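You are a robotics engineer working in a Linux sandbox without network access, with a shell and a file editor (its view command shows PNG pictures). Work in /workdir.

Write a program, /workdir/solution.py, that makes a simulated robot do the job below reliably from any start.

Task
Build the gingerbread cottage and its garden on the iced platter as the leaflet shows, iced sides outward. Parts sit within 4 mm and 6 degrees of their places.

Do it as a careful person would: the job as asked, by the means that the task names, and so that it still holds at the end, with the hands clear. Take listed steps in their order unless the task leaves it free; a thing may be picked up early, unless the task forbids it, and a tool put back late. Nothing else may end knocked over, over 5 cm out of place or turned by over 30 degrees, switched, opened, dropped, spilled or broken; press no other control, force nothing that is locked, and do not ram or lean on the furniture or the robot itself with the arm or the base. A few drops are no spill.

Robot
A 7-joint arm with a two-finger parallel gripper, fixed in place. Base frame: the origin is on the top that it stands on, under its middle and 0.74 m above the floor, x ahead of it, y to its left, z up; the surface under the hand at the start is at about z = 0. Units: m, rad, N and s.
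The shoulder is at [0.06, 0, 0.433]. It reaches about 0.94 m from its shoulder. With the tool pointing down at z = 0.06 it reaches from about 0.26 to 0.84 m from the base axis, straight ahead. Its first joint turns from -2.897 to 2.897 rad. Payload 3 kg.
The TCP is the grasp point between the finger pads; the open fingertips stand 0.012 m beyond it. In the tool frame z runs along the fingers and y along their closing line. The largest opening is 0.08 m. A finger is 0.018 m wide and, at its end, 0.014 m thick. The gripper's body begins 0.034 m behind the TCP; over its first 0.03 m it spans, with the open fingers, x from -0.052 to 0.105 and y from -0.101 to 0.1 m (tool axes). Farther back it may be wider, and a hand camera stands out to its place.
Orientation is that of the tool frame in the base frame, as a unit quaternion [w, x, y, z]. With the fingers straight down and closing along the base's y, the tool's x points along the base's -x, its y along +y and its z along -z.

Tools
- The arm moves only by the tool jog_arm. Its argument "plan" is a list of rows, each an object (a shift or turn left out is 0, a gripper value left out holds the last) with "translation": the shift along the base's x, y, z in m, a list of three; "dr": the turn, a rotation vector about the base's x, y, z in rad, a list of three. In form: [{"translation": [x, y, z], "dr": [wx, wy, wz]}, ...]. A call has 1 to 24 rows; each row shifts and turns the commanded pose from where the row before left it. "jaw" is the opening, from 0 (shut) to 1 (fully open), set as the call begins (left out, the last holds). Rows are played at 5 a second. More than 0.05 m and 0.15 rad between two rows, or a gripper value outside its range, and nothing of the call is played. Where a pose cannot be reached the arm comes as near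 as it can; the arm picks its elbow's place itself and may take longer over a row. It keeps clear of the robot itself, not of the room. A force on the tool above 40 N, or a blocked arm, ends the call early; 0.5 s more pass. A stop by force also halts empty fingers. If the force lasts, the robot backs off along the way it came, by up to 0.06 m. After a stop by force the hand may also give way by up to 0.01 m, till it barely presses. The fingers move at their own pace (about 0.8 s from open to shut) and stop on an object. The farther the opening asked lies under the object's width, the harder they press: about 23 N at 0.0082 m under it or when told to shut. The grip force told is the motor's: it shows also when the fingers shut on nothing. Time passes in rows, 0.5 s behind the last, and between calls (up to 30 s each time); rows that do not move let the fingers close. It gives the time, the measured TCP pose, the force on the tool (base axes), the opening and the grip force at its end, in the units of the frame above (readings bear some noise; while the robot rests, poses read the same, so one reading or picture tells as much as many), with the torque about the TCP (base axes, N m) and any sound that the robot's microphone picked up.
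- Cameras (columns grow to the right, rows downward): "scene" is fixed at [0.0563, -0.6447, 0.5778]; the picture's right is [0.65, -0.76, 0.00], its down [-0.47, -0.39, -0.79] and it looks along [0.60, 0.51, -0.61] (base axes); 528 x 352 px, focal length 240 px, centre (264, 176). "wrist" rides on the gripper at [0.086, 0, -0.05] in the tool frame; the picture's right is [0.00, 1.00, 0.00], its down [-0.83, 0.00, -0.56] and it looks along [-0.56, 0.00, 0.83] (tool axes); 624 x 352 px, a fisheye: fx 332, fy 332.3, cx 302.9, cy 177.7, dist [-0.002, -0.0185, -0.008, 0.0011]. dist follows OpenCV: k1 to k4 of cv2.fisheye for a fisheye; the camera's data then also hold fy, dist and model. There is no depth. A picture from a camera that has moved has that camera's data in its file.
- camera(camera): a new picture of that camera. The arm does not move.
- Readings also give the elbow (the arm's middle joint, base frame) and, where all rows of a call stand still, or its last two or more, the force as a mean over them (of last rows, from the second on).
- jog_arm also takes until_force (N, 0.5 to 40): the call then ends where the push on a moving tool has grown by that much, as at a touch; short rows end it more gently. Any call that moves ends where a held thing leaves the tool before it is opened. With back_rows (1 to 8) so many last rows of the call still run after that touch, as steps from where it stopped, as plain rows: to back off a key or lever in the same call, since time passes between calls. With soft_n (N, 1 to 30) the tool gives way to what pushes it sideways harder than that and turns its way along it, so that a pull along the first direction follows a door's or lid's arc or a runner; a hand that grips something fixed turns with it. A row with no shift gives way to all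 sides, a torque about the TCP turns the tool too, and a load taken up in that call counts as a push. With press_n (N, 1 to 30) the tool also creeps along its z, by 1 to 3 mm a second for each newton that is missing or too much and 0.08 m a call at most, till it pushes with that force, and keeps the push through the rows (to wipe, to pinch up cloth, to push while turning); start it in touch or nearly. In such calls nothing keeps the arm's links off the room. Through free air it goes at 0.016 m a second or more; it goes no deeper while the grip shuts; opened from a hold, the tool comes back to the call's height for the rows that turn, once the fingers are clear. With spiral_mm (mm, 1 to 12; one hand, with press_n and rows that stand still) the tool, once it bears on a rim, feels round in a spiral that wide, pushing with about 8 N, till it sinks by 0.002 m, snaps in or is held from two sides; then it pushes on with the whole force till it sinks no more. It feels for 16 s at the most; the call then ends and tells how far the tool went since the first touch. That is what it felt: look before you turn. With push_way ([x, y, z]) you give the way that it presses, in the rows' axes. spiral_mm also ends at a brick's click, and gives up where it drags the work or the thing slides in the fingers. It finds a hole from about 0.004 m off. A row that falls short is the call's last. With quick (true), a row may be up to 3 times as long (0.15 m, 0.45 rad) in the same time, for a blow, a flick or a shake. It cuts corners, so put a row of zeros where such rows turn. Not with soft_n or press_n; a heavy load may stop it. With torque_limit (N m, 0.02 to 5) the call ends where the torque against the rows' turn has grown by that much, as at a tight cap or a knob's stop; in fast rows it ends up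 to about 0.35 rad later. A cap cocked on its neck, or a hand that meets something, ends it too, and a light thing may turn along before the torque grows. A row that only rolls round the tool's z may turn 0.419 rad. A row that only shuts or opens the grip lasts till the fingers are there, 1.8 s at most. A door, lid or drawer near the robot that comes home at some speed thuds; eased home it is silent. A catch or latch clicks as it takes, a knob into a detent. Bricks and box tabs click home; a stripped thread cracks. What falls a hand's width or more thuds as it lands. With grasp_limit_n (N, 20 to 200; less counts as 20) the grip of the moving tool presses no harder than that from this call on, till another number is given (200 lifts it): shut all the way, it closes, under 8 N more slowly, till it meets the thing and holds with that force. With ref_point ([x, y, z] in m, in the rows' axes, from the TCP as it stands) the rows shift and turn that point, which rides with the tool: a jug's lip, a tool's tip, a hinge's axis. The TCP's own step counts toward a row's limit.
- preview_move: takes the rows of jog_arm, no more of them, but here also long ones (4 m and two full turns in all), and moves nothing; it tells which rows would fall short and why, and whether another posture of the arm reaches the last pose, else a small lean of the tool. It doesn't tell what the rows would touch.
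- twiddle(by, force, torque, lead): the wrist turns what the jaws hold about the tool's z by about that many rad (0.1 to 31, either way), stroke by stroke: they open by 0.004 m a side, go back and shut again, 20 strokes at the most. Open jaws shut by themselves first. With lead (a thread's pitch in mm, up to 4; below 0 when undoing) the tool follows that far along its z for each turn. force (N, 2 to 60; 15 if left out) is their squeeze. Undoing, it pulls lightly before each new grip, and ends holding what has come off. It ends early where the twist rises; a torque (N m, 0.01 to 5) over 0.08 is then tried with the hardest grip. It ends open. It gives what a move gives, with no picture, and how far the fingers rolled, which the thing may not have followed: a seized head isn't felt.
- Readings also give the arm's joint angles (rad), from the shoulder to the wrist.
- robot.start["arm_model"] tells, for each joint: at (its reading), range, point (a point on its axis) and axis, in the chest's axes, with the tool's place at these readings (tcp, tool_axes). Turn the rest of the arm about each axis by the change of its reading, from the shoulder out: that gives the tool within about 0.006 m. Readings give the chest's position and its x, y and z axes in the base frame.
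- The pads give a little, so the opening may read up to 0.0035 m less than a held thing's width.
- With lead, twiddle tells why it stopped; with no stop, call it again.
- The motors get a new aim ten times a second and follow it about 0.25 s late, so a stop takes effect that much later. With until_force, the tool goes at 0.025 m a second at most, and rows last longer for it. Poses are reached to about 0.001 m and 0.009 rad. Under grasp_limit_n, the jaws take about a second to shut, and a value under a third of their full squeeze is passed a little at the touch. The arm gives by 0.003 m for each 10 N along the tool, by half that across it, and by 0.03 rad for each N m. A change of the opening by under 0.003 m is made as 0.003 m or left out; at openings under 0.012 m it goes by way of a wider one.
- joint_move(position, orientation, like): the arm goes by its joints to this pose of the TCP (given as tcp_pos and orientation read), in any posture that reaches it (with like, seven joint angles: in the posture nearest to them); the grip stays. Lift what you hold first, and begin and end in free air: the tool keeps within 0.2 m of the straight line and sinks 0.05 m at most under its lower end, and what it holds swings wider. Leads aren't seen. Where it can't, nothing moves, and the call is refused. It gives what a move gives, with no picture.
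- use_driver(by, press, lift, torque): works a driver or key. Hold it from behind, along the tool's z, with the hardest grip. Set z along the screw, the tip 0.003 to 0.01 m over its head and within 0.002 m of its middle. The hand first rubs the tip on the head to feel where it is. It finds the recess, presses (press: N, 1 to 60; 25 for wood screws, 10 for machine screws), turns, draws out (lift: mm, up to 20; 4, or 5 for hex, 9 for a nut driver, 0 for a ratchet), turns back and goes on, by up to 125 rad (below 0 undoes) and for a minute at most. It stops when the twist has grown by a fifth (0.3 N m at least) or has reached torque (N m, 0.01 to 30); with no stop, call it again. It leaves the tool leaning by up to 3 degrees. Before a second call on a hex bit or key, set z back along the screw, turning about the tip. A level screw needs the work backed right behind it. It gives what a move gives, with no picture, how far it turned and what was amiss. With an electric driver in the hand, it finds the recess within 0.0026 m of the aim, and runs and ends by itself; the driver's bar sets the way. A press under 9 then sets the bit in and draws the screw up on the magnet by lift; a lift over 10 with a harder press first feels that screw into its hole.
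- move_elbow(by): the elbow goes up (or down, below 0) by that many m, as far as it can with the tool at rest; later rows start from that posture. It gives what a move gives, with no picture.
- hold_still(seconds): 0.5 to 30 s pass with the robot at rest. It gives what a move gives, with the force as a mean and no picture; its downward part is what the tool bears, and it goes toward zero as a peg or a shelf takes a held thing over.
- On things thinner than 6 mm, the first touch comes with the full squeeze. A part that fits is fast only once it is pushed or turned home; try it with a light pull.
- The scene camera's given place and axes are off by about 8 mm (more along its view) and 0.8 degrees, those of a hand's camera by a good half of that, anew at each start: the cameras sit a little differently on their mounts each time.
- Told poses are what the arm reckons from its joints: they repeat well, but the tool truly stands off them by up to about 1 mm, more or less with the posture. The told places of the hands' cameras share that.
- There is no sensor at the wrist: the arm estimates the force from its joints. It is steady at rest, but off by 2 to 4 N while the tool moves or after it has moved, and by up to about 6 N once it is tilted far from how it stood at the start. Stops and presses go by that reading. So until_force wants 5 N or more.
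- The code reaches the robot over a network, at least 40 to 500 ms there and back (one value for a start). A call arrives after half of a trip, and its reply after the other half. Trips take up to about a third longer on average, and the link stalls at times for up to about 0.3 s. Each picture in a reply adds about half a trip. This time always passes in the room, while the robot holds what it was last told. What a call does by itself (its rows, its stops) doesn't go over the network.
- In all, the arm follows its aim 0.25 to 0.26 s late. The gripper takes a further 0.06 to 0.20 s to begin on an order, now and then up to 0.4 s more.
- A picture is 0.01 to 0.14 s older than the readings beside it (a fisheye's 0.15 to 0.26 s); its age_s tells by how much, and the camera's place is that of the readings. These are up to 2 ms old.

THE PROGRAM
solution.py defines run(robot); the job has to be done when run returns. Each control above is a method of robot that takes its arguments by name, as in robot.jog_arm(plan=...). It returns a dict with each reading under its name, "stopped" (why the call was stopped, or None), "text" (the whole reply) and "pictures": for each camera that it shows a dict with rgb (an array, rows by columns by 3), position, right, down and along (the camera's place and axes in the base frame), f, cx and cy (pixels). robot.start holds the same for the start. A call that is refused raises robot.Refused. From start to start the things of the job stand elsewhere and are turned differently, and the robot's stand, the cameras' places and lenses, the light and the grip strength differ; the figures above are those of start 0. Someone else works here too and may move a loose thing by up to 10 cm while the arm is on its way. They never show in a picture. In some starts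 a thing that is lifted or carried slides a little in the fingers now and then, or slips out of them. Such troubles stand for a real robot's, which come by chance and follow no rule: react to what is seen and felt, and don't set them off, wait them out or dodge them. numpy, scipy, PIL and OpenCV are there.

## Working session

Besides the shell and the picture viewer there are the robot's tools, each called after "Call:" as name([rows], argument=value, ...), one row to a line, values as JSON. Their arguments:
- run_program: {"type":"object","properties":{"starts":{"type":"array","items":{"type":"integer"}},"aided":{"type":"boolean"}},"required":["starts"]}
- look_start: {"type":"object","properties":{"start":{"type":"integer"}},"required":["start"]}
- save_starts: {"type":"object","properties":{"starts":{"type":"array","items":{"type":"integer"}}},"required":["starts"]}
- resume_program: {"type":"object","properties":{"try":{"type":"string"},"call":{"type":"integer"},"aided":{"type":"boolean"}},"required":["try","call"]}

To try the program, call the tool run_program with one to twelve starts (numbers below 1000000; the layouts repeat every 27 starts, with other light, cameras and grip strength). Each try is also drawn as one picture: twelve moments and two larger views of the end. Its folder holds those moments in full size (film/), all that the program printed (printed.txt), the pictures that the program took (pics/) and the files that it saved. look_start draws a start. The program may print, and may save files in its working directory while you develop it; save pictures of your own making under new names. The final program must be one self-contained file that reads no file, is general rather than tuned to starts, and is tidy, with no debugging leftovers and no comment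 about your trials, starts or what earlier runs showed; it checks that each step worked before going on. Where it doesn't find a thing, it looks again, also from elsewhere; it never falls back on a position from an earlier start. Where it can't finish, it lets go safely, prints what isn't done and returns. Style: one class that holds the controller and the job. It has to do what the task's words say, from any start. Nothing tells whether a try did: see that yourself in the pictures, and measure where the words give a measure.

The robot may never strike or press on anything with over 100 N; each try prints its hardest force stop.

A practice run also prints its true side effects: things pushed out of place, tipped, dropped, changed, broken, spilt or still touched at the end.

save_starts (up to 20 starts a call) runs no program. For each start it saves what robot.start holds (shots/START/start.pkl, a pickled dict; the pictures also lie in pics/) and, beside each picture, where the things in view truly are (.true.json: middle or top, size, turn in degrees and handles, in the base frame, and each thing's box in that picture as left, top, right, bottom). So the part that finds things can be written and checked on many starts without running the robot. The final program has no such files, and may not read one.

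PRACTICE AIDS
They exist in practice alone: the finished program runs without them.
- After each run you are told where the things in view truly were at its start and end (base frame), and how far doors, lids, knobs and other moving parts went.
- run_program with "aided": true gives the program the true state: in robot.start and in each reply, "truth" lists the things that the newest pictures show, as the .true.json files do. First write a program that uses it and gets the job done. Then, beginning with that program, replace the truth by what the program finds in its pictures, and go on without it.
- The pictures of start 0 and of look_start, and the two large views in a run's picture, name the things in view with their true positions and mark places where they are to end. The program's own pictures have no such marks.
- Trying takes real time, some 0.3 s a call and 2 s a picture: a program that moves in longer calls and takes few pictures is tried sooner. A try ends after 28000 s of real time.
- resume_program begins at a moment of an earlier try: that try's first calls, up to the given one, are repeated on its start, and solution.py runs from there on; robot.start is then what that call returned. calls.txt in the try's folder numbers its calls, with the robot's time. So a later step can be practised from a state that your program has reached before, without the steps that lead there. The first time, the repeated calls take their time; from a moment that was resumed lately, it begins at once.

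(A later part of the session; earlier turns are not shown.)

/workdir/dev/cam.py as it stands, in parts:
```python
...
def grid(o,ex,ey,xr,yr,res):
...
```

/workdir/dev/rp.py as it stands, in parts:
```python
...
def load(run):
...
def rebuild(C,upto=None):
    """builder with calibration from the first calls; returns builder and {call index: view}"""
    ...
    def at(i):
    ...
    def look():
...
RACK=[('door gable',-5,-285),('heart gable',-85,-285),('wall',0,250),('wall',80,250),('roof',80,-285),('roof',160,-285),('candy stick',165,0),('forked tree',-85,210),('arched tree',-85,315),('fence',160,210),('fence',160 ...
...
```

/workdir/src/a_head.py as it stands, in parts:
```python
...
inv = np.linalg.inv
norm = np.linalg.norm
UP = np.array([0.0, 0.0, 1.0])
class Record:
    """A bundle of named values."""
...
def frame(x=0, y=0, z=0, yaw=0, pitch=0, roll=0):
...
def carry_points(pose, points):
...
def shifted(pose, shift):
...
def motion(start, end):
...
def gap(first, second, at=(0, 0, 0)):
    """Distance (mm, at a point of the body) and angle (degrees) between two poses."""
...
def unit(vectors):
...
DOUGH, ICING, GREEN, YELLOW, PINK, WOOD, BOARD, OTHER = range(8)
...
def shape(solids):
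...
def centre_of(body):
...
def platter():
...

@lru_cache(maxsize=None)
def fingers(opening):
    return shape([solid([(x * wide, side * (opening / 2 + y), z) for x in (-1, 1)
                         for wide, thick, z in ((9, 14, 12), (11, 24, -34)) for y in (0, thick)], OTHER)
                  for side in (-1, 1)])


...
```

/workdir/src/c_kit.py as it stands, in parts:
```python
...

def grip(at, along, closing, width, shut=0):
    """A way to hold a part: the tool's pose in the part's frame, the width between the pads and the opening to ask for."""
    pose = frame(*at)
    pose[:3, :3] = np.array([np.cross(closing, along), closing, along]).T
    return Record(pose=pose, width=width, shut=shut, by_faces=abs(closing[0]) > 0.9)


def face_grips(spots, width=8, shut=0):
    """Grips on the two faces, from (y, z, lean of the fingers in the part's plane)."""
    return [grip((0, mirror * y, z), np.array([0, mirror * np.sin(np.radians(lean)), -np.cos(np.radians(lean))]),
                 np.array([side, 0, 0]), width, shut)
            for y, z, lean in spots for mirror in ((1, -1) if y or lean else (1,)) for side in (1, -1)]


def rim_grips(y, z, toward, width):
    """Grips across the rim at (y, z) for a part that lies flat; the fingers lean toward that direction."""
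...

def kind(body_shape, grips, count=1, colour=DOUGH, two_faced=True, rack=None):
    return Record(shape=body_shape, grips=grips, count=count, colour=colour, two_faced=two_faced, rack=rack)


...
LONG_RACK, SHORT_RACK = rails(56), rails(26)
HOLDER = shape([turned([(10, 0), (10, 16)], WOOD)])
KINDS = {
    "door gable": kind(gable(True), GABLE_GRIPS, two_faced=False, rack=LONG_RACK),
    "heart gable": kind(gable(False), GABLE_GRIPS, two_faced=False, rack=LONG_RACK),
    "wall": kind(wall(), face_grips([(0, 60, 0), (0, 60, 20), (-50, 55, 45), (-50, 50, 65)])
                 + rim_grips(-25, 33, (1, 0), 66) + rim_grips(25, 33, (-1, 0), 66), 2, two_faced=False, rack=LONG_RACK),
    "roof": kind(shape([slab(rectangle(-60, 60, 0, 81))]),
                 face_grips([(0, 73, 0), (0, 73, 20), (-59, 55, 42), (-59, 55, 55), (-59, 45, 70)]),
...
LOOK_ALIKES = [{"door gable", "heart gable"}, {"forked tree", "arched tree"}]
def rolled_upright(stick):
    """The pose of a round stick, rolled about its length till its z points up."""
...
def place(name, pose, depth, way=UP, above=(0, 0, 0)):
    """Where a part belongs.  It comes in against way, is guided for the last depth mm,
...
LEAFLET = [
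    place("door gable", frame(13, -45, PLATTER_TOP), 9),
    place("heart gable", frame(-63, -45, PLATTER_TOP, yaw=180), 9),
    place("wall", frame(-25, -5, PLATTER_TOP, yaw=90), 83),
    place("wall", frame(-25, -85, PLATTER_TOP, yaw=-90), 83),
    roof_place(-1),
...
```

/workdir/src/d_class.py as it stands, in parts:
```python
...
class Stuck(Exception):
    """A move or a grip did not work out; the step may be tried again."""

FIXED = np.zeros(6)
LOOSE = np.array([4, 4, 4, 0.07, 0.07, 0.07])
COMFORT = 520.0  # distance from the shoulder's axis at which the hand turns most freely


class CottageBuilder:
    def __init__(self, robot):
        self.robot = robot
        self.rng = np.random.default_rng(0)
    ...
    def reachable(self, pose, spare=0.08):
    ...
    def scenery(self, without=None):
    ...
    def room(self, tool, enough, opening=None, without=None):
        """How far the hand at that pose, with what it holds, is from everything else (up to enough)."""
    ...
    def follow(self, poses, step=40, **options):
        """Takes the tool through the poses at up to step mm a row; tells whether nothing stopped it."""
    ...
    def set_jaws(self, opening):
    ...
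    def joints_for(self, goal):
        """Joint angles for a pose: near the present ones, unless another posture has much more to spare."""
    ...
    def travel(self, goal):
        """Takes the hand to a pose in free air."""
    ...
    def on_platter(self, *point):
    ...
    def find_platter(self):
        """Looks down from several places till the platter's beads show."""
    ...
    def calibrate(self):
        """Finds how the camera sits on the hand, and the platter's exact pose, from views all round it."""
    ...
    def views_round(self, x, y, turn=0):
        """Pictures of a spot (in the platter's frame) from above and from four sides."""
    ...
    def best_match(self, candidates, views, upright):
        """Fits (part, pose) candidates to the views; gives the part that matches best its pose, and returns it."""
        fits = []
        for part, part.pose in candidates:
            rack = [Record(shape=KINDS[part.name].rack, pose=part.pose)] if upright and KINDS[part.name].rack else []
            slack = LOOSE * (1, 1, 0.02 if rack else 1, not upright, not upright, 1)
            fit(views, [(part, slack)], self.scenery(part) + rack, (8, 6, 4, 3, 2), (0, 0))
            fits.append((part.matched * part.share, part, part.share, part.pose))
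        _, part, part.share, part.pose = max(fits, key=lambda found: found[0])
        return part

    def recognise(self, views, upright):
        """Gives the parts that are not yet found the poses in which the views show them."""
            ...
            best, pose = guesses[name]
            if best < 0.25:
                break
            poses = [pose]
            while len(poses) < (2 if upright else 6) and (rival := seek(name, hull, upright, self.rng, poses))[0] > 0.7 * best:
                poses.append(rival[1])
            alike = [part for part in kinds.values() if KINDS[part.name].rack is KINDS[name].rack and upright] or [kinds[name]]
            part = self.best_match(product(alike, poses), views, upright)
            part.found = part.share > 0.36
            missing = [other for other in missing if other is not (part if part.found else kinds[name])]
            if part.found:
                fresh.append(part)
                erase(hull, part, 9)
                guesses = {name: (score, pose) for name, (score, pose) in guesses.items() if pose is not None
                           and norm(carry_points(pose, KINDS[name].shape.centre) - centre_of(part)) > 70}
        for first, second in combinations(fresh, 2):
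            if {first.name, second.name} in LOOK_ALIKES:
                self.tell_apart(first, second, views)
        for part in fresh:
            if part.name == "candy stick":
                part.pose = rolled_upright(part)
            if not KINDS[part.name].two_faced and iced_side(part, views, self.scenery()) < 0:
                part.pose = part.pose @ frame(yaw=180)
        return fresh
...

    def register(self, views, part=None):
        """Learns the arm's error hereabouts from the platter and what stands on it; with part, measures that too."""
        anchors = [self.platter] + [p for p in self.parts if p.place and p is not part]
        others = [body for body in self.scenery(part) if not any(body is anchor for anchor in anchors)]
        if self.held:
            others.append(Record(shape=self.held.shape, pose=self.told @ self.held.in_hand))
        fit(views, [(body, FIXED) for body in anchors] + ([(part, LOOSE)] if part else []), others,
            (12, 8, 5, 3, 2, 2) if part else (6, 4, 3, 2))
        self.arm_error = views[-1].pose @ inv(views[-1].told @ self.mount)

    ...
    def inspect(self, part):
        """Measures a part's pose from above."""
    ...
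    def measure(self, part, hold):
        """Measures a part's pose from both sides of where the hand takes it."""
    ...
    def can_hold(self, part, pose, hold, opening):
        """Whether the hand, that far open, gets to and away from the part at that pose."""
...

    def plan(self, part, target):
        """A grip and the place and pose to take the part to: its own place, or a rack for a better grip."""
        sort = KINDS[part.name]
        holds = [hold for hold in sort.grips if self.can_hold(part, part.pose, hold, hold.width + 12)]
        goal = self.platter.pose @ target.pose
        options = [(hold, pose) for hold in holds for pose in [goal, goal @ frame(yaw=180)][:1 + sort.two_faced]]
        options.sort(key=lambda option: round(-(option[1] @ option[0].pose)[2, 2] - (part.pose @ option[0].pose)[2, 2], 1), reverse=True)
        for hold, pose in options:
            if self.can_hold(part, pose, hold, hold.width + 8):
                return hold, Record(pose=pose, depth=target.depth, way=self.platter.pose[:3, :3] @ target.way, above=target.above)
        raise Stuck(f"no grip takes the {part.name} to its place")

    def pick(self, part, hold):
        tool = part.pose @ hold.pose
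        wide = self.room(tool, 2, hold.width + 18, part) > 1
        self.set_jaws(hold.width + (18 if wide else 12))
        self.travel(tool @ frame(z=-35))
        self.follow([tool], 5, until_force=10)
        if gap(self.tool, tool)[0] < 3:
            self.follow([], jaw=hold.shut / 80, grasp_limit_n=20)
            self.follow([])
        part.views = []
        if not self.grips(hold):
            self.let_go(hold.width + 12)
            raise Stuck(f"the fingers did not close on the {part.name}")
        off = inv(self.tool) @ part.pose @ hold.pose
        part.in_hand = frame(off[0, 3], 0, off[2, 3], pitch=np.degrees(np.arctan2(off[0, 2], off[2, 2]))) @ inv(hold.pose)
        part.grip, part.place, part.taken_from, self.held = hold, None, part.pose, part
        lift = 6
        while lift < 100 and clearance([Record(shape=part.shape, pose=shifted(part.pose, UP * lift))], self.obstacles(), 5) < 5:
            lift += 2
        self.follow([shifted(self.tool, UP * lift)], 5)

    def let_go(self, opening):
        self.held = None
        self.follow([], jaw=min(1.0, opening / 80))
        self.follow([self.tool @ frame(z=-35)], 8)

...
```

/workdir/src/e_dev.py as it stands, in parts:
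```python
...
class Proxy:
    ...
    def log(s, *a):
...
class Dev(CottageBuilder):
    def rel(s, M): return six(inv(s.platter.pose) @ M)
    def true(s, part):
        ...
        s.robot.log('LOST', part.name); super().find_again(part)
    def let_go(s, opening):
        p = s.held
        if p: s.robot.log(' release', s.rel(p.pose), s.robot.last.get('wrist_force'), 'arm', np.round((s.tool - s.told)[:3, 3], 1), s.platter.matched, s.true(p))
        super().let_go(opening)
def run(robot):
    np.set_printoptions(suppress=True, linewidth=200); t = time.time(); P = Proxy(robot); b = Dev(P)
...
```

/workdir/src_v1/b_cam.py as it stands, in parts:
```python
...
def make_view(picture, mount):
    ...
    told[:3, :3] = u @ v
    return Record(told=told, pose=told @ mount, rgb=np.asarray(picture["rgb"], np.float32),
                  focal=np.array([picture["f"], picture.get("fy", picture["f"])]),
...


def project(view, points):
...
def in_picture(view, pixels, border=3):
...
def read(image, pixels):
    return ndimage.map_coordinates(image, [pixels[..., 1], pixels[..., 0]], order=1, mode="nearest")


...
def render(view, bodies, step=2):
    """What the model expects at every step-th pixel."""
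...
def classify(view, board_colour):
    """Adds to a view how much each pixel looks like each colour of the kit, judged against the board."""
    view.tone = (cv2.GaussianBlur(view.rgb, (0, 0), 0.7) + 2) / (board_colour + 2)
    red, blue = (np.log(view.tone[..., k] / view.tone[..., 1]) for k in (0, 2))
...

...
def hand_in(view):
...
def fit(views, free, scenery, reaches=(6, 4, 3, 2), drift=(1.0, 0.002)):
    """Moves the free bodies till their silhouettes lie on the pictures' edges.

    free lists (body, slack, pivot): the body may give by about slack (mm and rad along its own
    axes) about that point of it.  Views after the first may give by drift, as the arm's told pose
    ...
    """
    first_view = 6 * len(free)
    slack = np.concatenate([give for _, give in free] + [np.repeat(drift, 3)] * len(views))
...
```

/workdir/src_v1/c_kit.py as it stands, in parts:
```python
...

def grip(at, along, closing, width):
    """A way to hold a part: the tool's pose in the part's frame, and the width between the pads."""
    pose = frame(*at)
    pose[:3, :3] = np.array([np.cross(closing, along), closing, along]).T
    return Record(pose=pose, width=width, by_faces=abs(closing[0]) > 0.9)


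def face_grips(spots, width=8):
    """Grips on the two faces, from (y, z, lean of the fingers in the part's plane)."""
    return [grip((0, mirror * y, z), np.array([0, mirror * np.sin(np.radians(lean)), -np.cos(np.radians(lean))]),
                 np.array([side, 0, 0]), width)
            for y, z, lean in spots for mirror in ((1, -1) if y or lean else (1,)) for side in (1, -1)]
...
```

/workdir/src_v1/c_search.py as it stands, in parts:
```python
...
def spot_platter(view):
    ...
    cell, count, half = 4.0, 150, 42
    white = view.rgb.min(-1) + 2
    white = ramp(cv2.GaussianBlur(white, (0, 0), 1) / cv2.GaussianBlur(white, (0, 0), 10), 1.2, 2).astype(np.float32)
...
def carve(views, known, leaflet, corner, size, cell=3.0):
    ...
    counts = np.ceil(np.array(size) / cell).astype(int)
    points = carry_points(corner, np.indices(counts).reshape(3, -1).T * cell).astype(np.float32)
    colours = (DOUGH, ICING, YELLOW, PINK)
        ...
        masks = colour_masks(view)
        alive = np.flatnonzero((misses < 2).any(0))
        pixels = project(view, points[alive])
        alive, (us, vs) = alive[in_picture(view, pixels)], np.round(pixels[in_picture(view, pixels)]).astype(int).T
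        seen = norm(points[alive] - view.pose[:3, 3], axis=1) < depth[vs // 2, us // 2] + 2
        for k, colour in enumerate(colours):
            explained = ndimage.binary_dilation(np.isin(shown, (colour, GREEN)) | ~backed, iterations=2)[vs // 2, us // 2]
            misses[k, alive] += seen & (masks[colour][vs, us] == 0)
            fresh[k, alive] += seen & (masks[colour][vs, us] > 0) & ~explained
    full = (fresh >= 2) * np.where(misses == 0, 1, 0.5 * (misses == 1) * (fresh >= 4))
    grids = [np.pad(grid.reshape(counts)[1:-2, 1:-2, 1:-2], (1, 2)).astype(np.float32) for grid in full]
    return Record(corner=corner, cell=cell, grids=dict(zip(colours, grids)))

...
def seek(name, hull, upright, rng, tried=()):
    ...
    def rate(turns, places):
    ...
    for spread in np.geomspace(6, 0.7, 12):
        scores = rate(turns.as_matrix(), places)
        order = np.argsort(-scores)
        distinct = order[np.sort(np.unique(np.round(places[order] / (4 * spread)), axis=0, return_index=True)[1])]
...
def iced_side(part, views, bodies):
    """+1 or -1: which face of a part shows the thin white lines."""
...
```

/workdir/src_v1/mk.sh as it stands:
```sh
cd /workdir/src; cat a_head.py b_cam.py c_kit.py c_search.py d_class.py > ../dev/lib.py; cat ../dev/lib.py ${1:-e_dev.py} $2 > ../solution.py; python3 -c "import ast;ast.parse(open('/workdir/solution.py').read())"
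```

View /workdir/v.png

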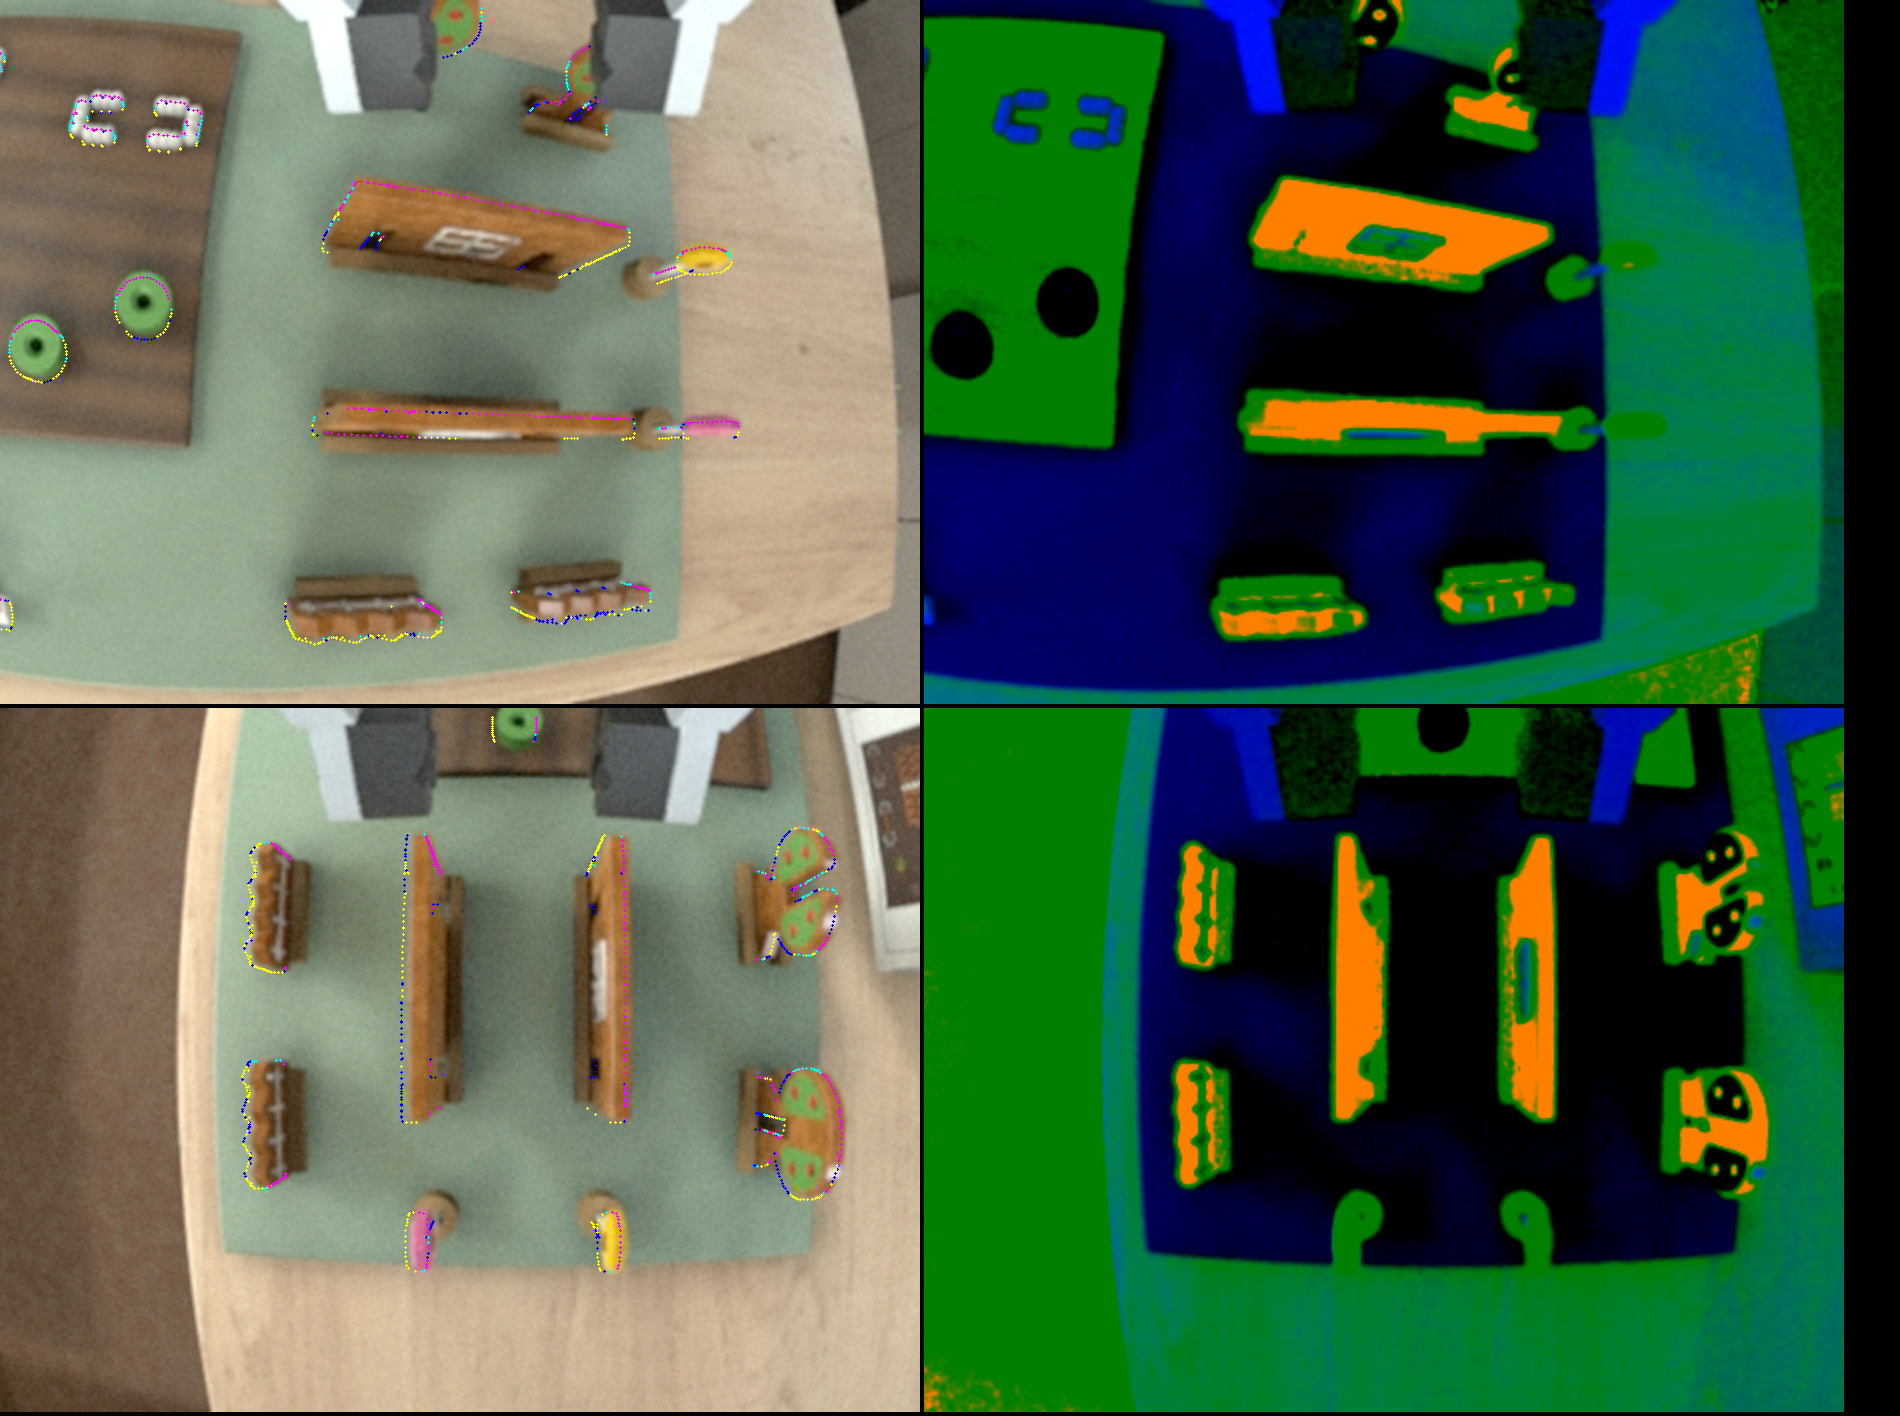

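```bash
cd /workdir/src; cp -r ../src ../src_v2; python3 - <<'E'
def edit(fn):
    global s,name
    if name: open(name,'w').write(s)
    name=fn
    if fn: s=open(fn).read()
name=None
def rep(a,b):
    global s
    assert s.count(a)==1,(s.count(a),a); s=s.replace(a,b)
def between(a,b,new):
    global s
    i=s.index(a); j=s.index(b,i) if b else len(s); s=s[:i]+new+s[j:]
edit('c_kit.py')
rep('''def grip(at, along, closing, width, shut=0):
    """A way to hold a part: the tool's pose in the part's frame, the width between the pads and the opening to ask for."""''','''def grip(at, along, closing, width):
    """A way to hold a part: the tool's pose in the part's frame, and the width between the pads."""''')
rep('width=width, shut=shut, by_faces','width=width, by_faces')
rep('def face_grips(spots, width=8, shut=0):','def face_grips(spots, width=8):')
rep('np.array([side, 0, 0]), width, shut)','np.array([side, 0, 0]), width)')
rep('''two_faced=True, rack=None):
    return Record(shape=body_shape, grips=grips, count=count, colour=colour, two_faced=two_faced, rack=rack)''','''two_faced=True, rack=None, rolls=(0,)):
    """A kind of part; rolls are the turns in its own plane at which it stands in a rack."""
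    return Record(shape=body_shape, grips=grips, count=count, colour=colour, two_faced=two_faced, rack=rack, rolls=rolls)''')
rep('''rim_grips(25, 33, (-1, 0), 66), 2, two_faced=False, rack=LONG_RACK),''','''rim_grips(25, 33, (-1, 0), 66),
                 2, two_faced=False, rack=LONG_RACK, rolls=(0, 90, -90)),''')
rep('''                 2, two_faced=False, rack=LONG_RACK),
    "candy''','''                 2, two_faced=False, rack=LONG_RACK, rolls=(0, 90, -90)),
    "candy''')
edit('b_cam.py')
rep('rgb=np.asarray(picture["rgb"], np.float32),','rgb=np.asarray(picture["rgb"]),')
rep('view.tone = (cv2.GaussianBlur(view.rgb, (0, 0), 0.7) + 2) / (board_colour + 2)','view.tone = (cv2.GaussianBlur(np.float32(view.rgb), (0, 0), 0.7) + 2) / np.float32(board_colour + 2)')
rep('order=1, mode="nearest")','float, order=1, mode="nearest")')
between('    free lists (body, slack, pivot)','    first_view =','''    free lists (body, slack): the body may give by about slack (mm and rad along its own axes).
    Each view may give by drift, as the arm's told pose is a little off.  Notes in each body how
    many of its silhouette points, and what share of them, then lie on an edge.
    """
''')
edit('c_search.py')
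rep('white = view.rgb.min(-1) + 2','white = np.float32(view.rgb.min(-1)) + 2')
rep('''        alive = np.flatnonzero((misses < 2).any(0))
        pixels = project(view, points[alive])
        alive, (us, vs) = alive[in_picture(view, pixels)], np.round(pixels[in_picture(view, pixels)]).astype(int).T
        seen = norm(points[alive] - view.pose[:3, 3], axis=1) < depth[vs // 2, us // 2] + 2
        for k, colour in enumerate(colours):
            explained = ndimage.binary_dilation(np.isin(shown, (colour, GREEN)) | ~backed, iterations=2)[vs // 2, us // 2]
            misses[k, alive] += seen & (masks[colour][vs, us] == 0)
            fresh[k, alive] += seen & (masks[colour][vs, us] > 0) & ~explained
    full = (fresh >= 2) * np.where(misses == 0, 1, 0.5 * (misses == 1) * (fresh >= 4))
    grids = [np.pad(grid.reshape(counts)[1:-2, 1:-2, 1:-2], (1, 2)).astype(np.float32) for grid in full]
''','''        explained = [ndimage.binary_dilation(np.isin(shown, (colour, GREEN)) | ~backed, iterations=2) for colour in colours]
        for alive in np.array_split(np.flatnonzero((misses < 2).any(0)), 16):
            pixels = project(view, points[alive])
            alive, (us, vs) = alive[in_picture(view, pixels)], np.round(pixels[in_picture(view, pixels)]).astype(int).T
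            seen = norm(points[alive] - view.pose[:3, 3], axis=1) < depth[vs // 2, us // 2] + 2
            for k, colour in enumerate(colours):
                misses[k, alive] += seen & (masks[colour][vs, us] == 0)
                fresh[k, alive] += seen & (masks[colour][vs, us] > 0) & ~explained[k][vs // 2, us // 2]
    full = np.float32((misses == 0) & (fresh >= 2)) + np.float32((misses == 1) & (fresh >= 4)) / 2
    grids = [np.pad(grid.reshape(counts)[1:-2, 1:-2, 1:-2], (1, 2)) for grid in full]
''')
rep('points = carry_points(corner, np.indices(counts).reshape(3, -1).T * cell).astype(np.float32)','points = carry_points(np.float32(corner), np.indices(counts, np.float32).reshape(3, -1).T * cell)')
rep('''        scores = rate(turns.as_matrix(), places)
''','''        scores = np.concatenate([rate(turns[i:i + 2000].as_matrix(), places[i:i + 2000]) for i in range(0, len(places), 2000)])
''')
edit('d_class.py')
between('        for first, second in combinations(fresh, 2):','    def register(','''        return self.confirm(fresh, views, upright)

    def confirm(self, fresh, views, upright):
        """Adjusts the views and freshly found parts to each other; keeps those that then match, each the right way round."""
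        racks = {part: Record(shape=KINDS[part.name].rack, pose=part.pose) for part in fresh if upright and KINDS[part.name].rack}
        known = [self.platter] + [part for part in self.parts if part.found and part not in fresh]
        fit(views, [(body, FIXED) for body in known] + [(part, slack_of(part, upright)) for part in fresh],
            self.furniture[1:] + self.racks + list(racks.values()), drift=(1.0, 0.003))
        for part in fresh:
            part.found, part.views = part.share > 0.45, []
            if part.found and part in racks:
                racks[part].pose = part.pose
                self.racks.append(racks[part])
        fresh = [part for part in fresh if part.found]
        for first, second in combinations(fresh, 2):
            if {first.name, second.name} in LOOK_ALIKES:
                self.tell_apart(first, second, views)
        for part in fresh:
            if part.name == "candy stick":
                part.pose = rolled_upright(part)
            if not KINDS[part.name].two_faced and iced_side(part, views, self.scenery()) < 0:
                part.pose = part.pose @ frame(yaw=180)
            if part.home is None:
                part.home = part.pose
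        return fresh

    def tell_apart(self, first, second, views):
        """Lets two parts of like outline change places if the board shows through them so."""
        vote = 0
        for view in views:
            shown = []
            for _ in range(2):
                shown.append(render(view, self.scenery() + [hand_in(view)])[2] == BOARD)
                first.pose, second.pose = second.pose, first.pose
            covered = np.maximum(view.like[BOARD], view.like[GREEN])[::2, ::2] - 0.5
            vote += covered[shown[0]].sum() - covered[shown[1]].sum()
        if vote > 0:
            first.pose, second.pose = second.pose, first.pose
        return vote

    def survey(self, views):
        """Finds every part of the kit on the board."""
        self.parts = [Record(name=name, shape=sort.shape, pose=None, found=False, place=None, home=None, views=[])
                      for name, sort in KINDS.items() for _ in range(sort.count)]
        for turn in (0, 90):
            views = views + self.views_round(40, 280, turn) + self.views_round(40, -280, turn)
            for upright in (True, True, False)[:3 if turn else 2]:
                self.recognise(views, upright)
                if all(part.found for part in self.parts):
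                    return

    def find_again(self, part):
        """Searches for a part round where it was last, and then all over the board."""
        self.follow([shifted(self.tool, UP * max(0, 200 - self.tool[2, 3]))], 10)
        self.set_jaws(25)
        last = (0, 0) if part.pose is None else carry_points(inv(self.platter.pose), centre_of(part))[:2]
        views = []
        for (x, y), turn in [(last, 0), (last, 90), ((40, 0), 0), ((40, 280), 0), ((40, -280), 0)]:
            views += self.views_round(x, y, turn)
            self.recognise(views, False)
            if part.found:
                return
        raise Stuck(f"the {part.name} was not found")

''')
rep('''            slack = LOOSE * (1, 1, 0.02 if rack else 1, not upright, not upright, 1)
            fit(views, [(part, slack)], self''','''            fit(views, [(part, slack_of(part, upright))], self''')
rep('part.found = part.share > 0.36','part.found = part.share > 0.33')
rep('''FIXED = np.zeros(6)
LOOSE = np.array([4, 4, 4, 0.07, 0.07, 0.07])
COMFORT = 520.0  # distance from the shoulder's axis at which the hand turns most freely
''','''FIXED = np.zeros(6)
LOOSE = np.array([4, 4, 4, 0.07, 0.07, 0.07])
COMFORT = 520.0  # distance from the shoulder's axis at which the hand turns most freely


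def slack_of(part, upright):
    return LOOSE * (1, 1, 0.02 if upright and KINDS[part.name].rack else 1, not upright, not upright, 1)
''')
between('    def plan(self, part, target):','    def pick(','''    def transfer(self, part, start, goals):
        """The most upright grip that takes a part from start to one of the goals, and that goal; or None."""
        holds = [hold for hold in KINDS[part.name].grips if self.can_hold(part, start, hold, hold.width + 12)]
        options = sorted(product(holds, goals), key=lambda option: (
            not option[0].by_faces, round((option[1].pose @ option[0].pose)[2, 2] + (start @ option[0].pose)[2, 2], 1)))
        return next(((hold, goal) for hold, goal in options if self.can_hold(part, goal.pose, hold, hold.width + 8)), None)

    def goals(self, part, target):
        turn = self.platter.pose[:3, :3]
        return [place(part.name, self.platter.pose @ target.pose @ frame(yaw=yaw), target.depth, turn @ target.way, target.above)
                for yaw in (0, 180)[:1 + KINDS[part.name].two_faced]]

    def rests(self, part):
        """The ways in which a part can stand in the free racks."""
        taken = [centre_of(p)[:2] for p in self.parts if p.found and p is not part]
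        free = [rack for rack in self.racks if rack.shape is KINDS[part.name].rack
                and all(norm(spot - rack.pose[:2, 3]) > 30 for spot in taken)]
        for rack, roll, yaw in product(sorted(free, key=lambda rack: gap(rack.pose, part.pose)[0]), KINDS[part.name].rolls, (0, 180)):
            corners = carry_points(frame(roll=roll), part.shape.corners)
            seat = frame(0, -(corners[:, 1].min() + corners[:, 1].max()) / 2, -corners[:, 2].min(), roll=roll)
            yield place(part.name, rack.pose @ frame(yaw=yaw) @ seat, rack.shape.high[2])

    def plan(self, part, target):
        """A grip and where to take the part with it: to its place, or else to a rack for a better grip."""
        goals = self.goals(part, target)
        if found := self.transfer(part, part.pose, goals):
            return found
        for rest in self.rests(part):
            if (found := self.transfer(part, part.pose, [rest])) and self.transfer(part, rest.pose, goals):
                return found
        raise Stuck(f"no grip takes the {part.name} to its place")

''')
rep('''            self.follow([], jaw=hold.shut / 80, grasp_limit_n=20)
            self.follow([])
''','''            self.follow([], jaw=0, grasp_limit_n=20)
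''')
between('    def let_go(self, opening):',None,'''    def let_go(self, part, hold):
        """Opens as far as there is room, so that the fingers do not drag the part, and draws back."""
        self.held = None
        openings = [min(80, hold.width + extra) for extra in ((26, 20, 14, 8) if KINDS[part.name].rack is HOLDER else (8,))]
        self.follow([], jaw=next((wide for wide in openings if self.room(self.tool, 2, wide, part) > 1), openings[-1]) / 80)
        self.follow([self.tool @ frame(z=-35)], 8)

    def put(self, part, goal):
        """Lowers the held part into the goal and lets go of it; tells whether it went home."""
        landing = goal.pose @ frame(*goal.above)
        across = landing[:3, 0]
        first, second = (np.cross(goal.way, across), across)[::1 if part.grip.by_faces else -1]
        first = landing[:3, 1] if goal.above.any() else first

        def tool(height, nudge=0.0):
            return shifted(landing, goal.way * height + nudge) @ inv(part.in_hand)

        self.travel(tool(goal.depth + 11))
        self.register([self.look()])
        height = goal.depth + 3
        for nudge in [first * k for k in (0, 1.2, -1.2, 2.4, -2.4)] + [second * k for k in (1.2, -1.2)]:
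            self.follow([tool(height, nudge)], 5)
            if height < 20 or self.follow([tool(10, nudge)], 3, until_force=10):
                self.follow([tool(0, nudge)], 2, until_force=10)
            height = (self.tool - tool(0))[:3, 3] @ goal.way
            if height < 2.5:
                break
            height += 4
            self.follow([tool(height, nudge)], 2)
        else:
            self.follow([tool(height), tool(goal.depth + 11)], 4)
            return False
        if goal.above.any():
            self.follow([goal.pose @ inv(part.in_hand)], 1, until_force=6)
        part.pose = self.tool @ part.in_hand
        self.let_go(part, part.grip)
        return True

    def put_back(self, part):
        """Sets the held part down in its rack, or where it was taken from if the hand does not get there so."""
        homes = sorted((part.home, part.home @ frame(yaw=180)), key=lambda pose: gap(pose, part.taken_from)[1])
        home = next((pose for pose in homes if self.can_hold(part, pose, part.grip, part.grip.width + 8)), part.taken_from)
        self.travel(shifted(home, UP * 35) @ inv(part.in_hand))
        self.follow([home @ inv(part.in_hand)], 2, until_force=8)
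        part.pose = self.tool @ part.in_hand
        self.let_go(part, part.grip)

    def stand_up(self, part, goal):
        """Rights a lollipop that leans in its gumdrop: the shut fingers rest on its head and lead it over the hole."""
        tall = part.shape.high[2]
        top = carry_points(inv(goal.pose) @ part.pose, UP * tall)[:2]
        end = -0.7 * unit(top)

        def tool(spot, lift, yaw):
            return goal.pose @ frame(*spot, tall - spot @ spot / (2 * tall) + lift + FINGERTIP, yaw, pitch=180)

        self.set_jaws(0)
        yaws = [yaw for yaw in (0, 90, 180, 270) if all(self.room(tool(spot, 0, yaw), 3, 1, part) > 2
                                                        and self.reachable(tool(spot, 0, yaw)) for spot in (top, end))]
        if not yaws:
            raise Stuck(f"the hand does not get above the {part.name}")
        yaw = min(yaws, key=lambda yaw: norm(self.joints_for(tool(top, 0, yaw)) - self.joints))
        self.travel(tool(top, 14, yaw))
        self.register([self.look()])
        self.follow([tool(top, 3, yaw)], 4)
        self.follow([tool(top, -0.9, yaw)], 1)
        landed = motion(tool(top, 0, yaw), self.tool)[:3] * (1, 1, 0)
        self.follow([shifted(tool(spot, -0.9, yaw), landed) for spot in np.linspace(top, end, 4)[1:]], 1)
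        self.follow([shifted(tool(end, 3, yaw), landed)], 0.4)
        self.follow([tool(end, 20, yaw)], 5)
        part.pose, part.views = goal.pose, []

    # ------------------------------------------------------------ the job

    def nearest_goal(self, part, target):
        return min(self.goals(part, target), key=lambda goal: gap(part.pose, goal.pose)[1])

    def sits(self, part, target):
        distance, angle = gap(part.pose, self.nearest_goal(part, target).pose, part.shape.centre)
        upright = KINDS[part.name].rack is not HOLDER or part.pose[2, 2] > np.cos(np.radians(2.2))
        return distance < 3 and angle < 4.5 and upright

    def leans_in(self, part, target):
        """Whether the part is a lollipop in its gumdrop that faces the right way."""
        off = motion(self.nearest_goal(part, target).pose, part.pose)
        return KINDS[part.name].rack is HOLDER and norm(off[:3]) < 4 and abs(off[5]) < np.radians(3.5)

    def do_step(self, target):
        """Brings a part to one of the leaflet's places and checks that it sits there."""
        goal_spot = self.on_platter(*target.pose[:3, 3])
        part = min((p for p in self.parts if p.name == target.name and not p.place),
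                   key=lambda p: np.inf if not p.found else 0 if norm(p.pose[:3, 3] - goal_spot) < 30 else norm(centre_of(p)[:2]))
        reason = "it does not stay there"
        for _ in range(14):
            try:
                if self.held:
                    self.put_back(part)
                if not part.found:
                    self.find_again(part)
                elif self.leans_in(part, target):
                    self.stand_up(part, self.nearest_goal(part, target))
                else:
                    hold, goal = self.plan(part, target)
                    self.measure(part, hold)
                    self.pick(part, hold)
                    if not self.put(part, goal):
                        raise Stuck("it does not go home")
                self.inspect(part)
                if self.sits(part, target):
                    part.place, part.views = target, []
                    return
            except (Dropped, Stuck) as trouble:
                reason = trouble
        raise Stuck(f"the {target.name} is not in its place: {reason}")

    def open_steps(self):
        return [target for target in LEAFLET if not any(part.place is target for part in self.parts)]

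    def check_all(self):
        """Looks at the finished work from all sides, and reopens the steps whose parts have left their places."""
        self.set_jaws(25)
        views = self.views_round(0, 0)
        fit(views, [(self.platter, FIXED)] + [(part, LOOSE) for part in self.parts], self.furniture[1:] + self.racks, (8, 5, 3, 2))
        for part in [part for part in self.parts if part.share < 0.5 or not self.sits(part, part.place)]:
            with suppress(Stuck):
                self.inspect(part)
            if not (part.found and self.sits(part, part.place)):
                part.place = None

    def build(self):
        try:
            self.find_platter()
            self.survey(self.calibrate())
            for _ in range(3):
                for target in self.open_steps():
                    self.do_step(target)
                self.check_all()
                if not self.open_steps():
                    break
        except Stuck as trouble:
            print("Stopped:", trouble)
        with suppress(Dropped, Stuck):
            if self.held:
                self.put_back(self.held)
        with suppress(Dropped, Stuck):
            self.follow([shifted(self.tool, UP * max(0, 260 - self.tool[2, 3]))], 10)
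        if self.open_steps():
            print("Not in place:", ", ".join(target.name for target in self.open_steps()))
''')
rep('''            self.let_go(hold.width + 12)
''','''            self.let_go(part, hold)
''')
edit('a_head.py')
rep('''@lru_cache(maxsize=None)
def fingers''','''FINGERTIP = 12.0  # how far the fingers reach beyond the TCP


@lru_cache(maxsize=None)
def fingers''')
rep('((9, 14, 12), (11, 24, -34))','((9, 14, FINGERTIP), (11, 24, -34))')
edit('e_dev.py')
between('    def let_go(s, opening):','def run(robot)','''    def let_go(s, p, hold):
        if s.held: s.robot.log(' release', s.rel(p.pose), s.robot.last.get('wrist_force'), 'arm', np.round((s.tool - s.told)[:3, 3], 1), s.platter.matched, s.true(p))
        super().let_go(p, hold)
    def stand_up(s, part, goal):
        s.robot.log('STANDUP', part.name); super().stand_up(part, goal)
    def check_all(s):
        super().check_all()
        s.robot.log('CHECK', [(p.name[:4], *[round(float(x), 1) for x in gap(p.pose, s.nearest_goal(p, p.place).pose, p.shape.centre)], round(float(p.share), 2)) if p.place else p.name for p in s.parts])
        s.robot.hold_still(seconds=0.5)
''')
edit(None)
E
sh mk.sh; cd ../dev; cat > t10.py <<'E'
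exec(open('rp.py').read())
import resource
for run in sys.argv[1:]:
    C=load(run); b=rebuild(C); views=b.cal+[b.at(i) for i in b.cams[b.st['k']:b.st['k']+10]]; del C[120:]
    b.views_round=lambda *a:[]
    ta=b.tell_apart; votes=[]
    b.tell_apart=lambda f,s,v: votes.append(round(float(ta(f,s,v))))
    bf=b.best_match; first=[]
    def bf2(c,v,u):
        p=bf(list(c),v,u); first.append(f'{p.name[:4]}{p.share:.2f}'); return p
    b.best_match=bf2
    rc=b.recognise
    def rc2(v,u): r=rc(v,u); first.append('|'); return r
    b.recognise=rc2
    t=time.time(); b.survey(views); print(run,round(time.time()-t),'MB',resource.getrusage(0).ru_maxrss//1000,votes,' '.join(first))
    o=[]
    for p in b.parts:
        if not p.found: o.append('MISSING '+p.name); continue
        q=inv(b.platter.pose)@p.pose; e=min(norm(q[:2,3]-[x,y]) for m,x,y in RACK if m==p.name)
        o.append(f"{p.name[:4]} {e:.1f} {p.share:.2f}"+(' FLIP' if not KINDS[p.name].two_faced and q[0,0]<0 else '')+(' BAD' if e>4 else ''))
    print('    ',' '.join(o),flush=True)
E
export OMP_NUM_THREADS=1 OPENBLAS_NUM_THREADS=1; (python3 t10.py 013_start23 013_start6 013_start7 013_start8 013_start3 > a.txt 2>&1 &  python3 t10.py 013_start5 013_start9 013_start10 013_start11 013_start12 > b.txt 2>&1; wait); cat a.txt b.txt
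```

```text
013_start23 54 MB 513 [-133, -22] wall0.55 hear0.53 roof0.59 cand0.41 door0.60 arch0.42 fork0.45 fenc0.20 fenc0.19 yell0.67 pink0.58 wall0.53 roof0.57 | | | fenc0.75 | fenc0.48 |
     door 0.4 0.82 hear 0.7 0.80 wall 0.8 0.75 wall 0.5 0.76 roof 0.6 0.82 roof 0.4 0.89 cand 1.2 0.67 fork 0.6 0.57 arch 0.9 0.55 fenc 0.6 0.49 fenc 0.6 0.76 yell 0.8 0.73 pink 0.8 0.61
013_start6 57 MB 669 [109, -26] cand0.58 roof0.72 hear0.74 wall0.66 door0.53 arch0.46 fork0.47 yell0.62 roof0.60 wall0.61 pink0.58 fenc0.77 fenc0.28 | | | | fenc0.37 |
     door 0.6 0.77 hear 0.9 0.73 wall 0.7 0.71 wall 0.6 0.74 roof 0.7 0.78 roof 0.7 0.88 cand 1.1 0.72 fork 0.6 0.53 arch 0.8 0.50 MISSING fence fenc 502.6 0.53 BAD yell 0.9 0.68 pink 0.8 0.60
013_start7 27 MB 669 [-110, -27] roof0.80 cand0.67 hear0.76 door0.70 arch0.51 fork0.49 wall0.62 wall0.60 yell0.50 pink0.55 fenc0.63 roof0.74 fenc0.65 |
     door 0.2 0.81 hear 0.3 0.87 wall 0.7 0.77 wall 0.5 0.81 roof 0.3 0.86 roof 0.2 0.92 cand 0.8 0.69 fork 0.5 0.57 arch 0.8 0.60 fenc 0.5 0.78 fenc 0.8 0.79 yell 0.7 0.64 pink 0.7 0.66
013_start8 22 MB 669 [-97, -20] cand0.68 door0.68 wall0.74 hear0.68 roof0.75 arch0.49 wall0.72 fork0.53 yell0.65 roof0.67 pink0.69 fenc0.74 fenc0.77 |
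     door 0.5 0.78 hear 0.6 0.79 wall 0.4 0.77 wall 0.5 0.87 roof 0.5 0.83 roof 0.5 0.85 cand 0.5 0.74 fork 0.3 0.53 arch 0.7 0.51 fenc 0.6 0.81 fenc 0.5 0.76 yell 0.7 0.68 pink 0.6 0.69
013_start3 24 MB 723 [-81, -21] door0.72 hear0.76 wall0.81 roof0.81 cand0.70 arch0.54 wall0.68 fork0.55 roof0.66 fenc0.78 fenc0.81 yell0.74 pink0.68 |
     door 0.6 0.77 hear 0.6 0.78 wall 0.2 0.76 wall 0.3 0.87 roof 0.5 0.79 roof 0.5 0.88 cand 1.8 0.71 fork 0.3 0.56 arch 0.5 0.58 fenc 0.2 0.82 fenc 0.2 0.81 yell 0.6 0.72 pink 0.5 0.71
013_start5 23 MB 403 [-109, -37] cand0.52 door0.64 hear0.66 wall0.56 roof0.69 arch0.49 wall0.52 roof0.57 yell0.64 fork0.44 fenc0.65 fenc0.63 pink0.58 |
     door 0.7 0.79 hear 0.8 0.78 wall 0.5 0.76 wall 0.4 0.78 roof 1.1 0.82 roof 0.9 0.91 cand 0.3 0.80 fork 0.5 0.57 arch 0.8 0.55 fenc 0.3 0.77 fenc 0.6 0.75 yell 0.7 0.68 pink 0.8 0.63
013_start9 55 MB 642 [-126, -20] hear0.67 cand0.36 door0.79 roof0.78 arch0.56 fork0.57 wall0.69 wall0.63 fenc0.77 fenc0.70 yell0.76 roof0.63 pink0.41 | cand0.40 | cand0.40 | cand0.40 | cand0.40 |
     door 1.0 0.80 hear 1.1 0.77 wall 0.6 0.72 wall 0.3 0.75 roof 0.9 0.81 roof 0.8 0.84 MISSING candy stick fork 0.7 0.62 arch 0.8 0.57 fenc 0.5 0.75 fenc 0.3 0.79 yell 0.8 0.73 pink 0.8 0.46
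013_start10 31 MB 642 [-97, -25] door0.67 hear0.68 roof0.77 cand0.44 wall0.76 wall0.76 roof0.64 arch0.48 fork0.48 fenc0.78 fenc0.81 yell0.74 pink0.66 | cand0.52 |
     door 0.6 0.77 hear 0.7 0.78 wall 0.5 0.82 wall 0.3 0.85 roof 0.6 0.81 roof 0.4 0.85 cand 1.0 0.52 fork 0.4 0.60 arch 0.6 0.58 fenc 0.3 0.84 fenc 0.3 0.81 yell 0.8 0.76 pink 0.8 0.66
013_start11 25 MB 672 [-109, -39] door0.75 hear0.76 wall0.83 roof0.81 cand0.81 wall0.71 fork0.56 arch0.61 roof0.68 yell0.69 pink0.73 fenc0.77 fenc0.78 |
     door 0.6 0.83 hear 0.8 0.80 wall 0.2 0.76 wall 0.3 0.86 roof 0.7 0.80 roof 0.6 0.89 cand 0.2 0.82 fork 0.4 0.60 arch 0.5 0.61 fenc 0.5 0.80 fenc 0.3 0.80 yell 0.7 0.71 pink 0.5 0.70
013_start12 26 MB 672 [-116, -29] cand0.74 door0.77 hear0.76 roof0.80 arch0.53 wall0.72 fork0.53 wall0.71 roof0.66 yell0.70 pink0.60 fenc0.71 fenc0.71 |
     door 0.4 0.82 hear 0.6 0.82 wall 0.5 0.75 wall 0.4 0.79 roof 0.6 0.86 roof 0.5 0.91 cand 0.3 0.78 fork 0.5 0.58 arch 0.7 0.59 fenc 0.4 0.75 fenc 487.0 0.50 BAD yell 0.8 0.73 pink 0.9 0.64
```

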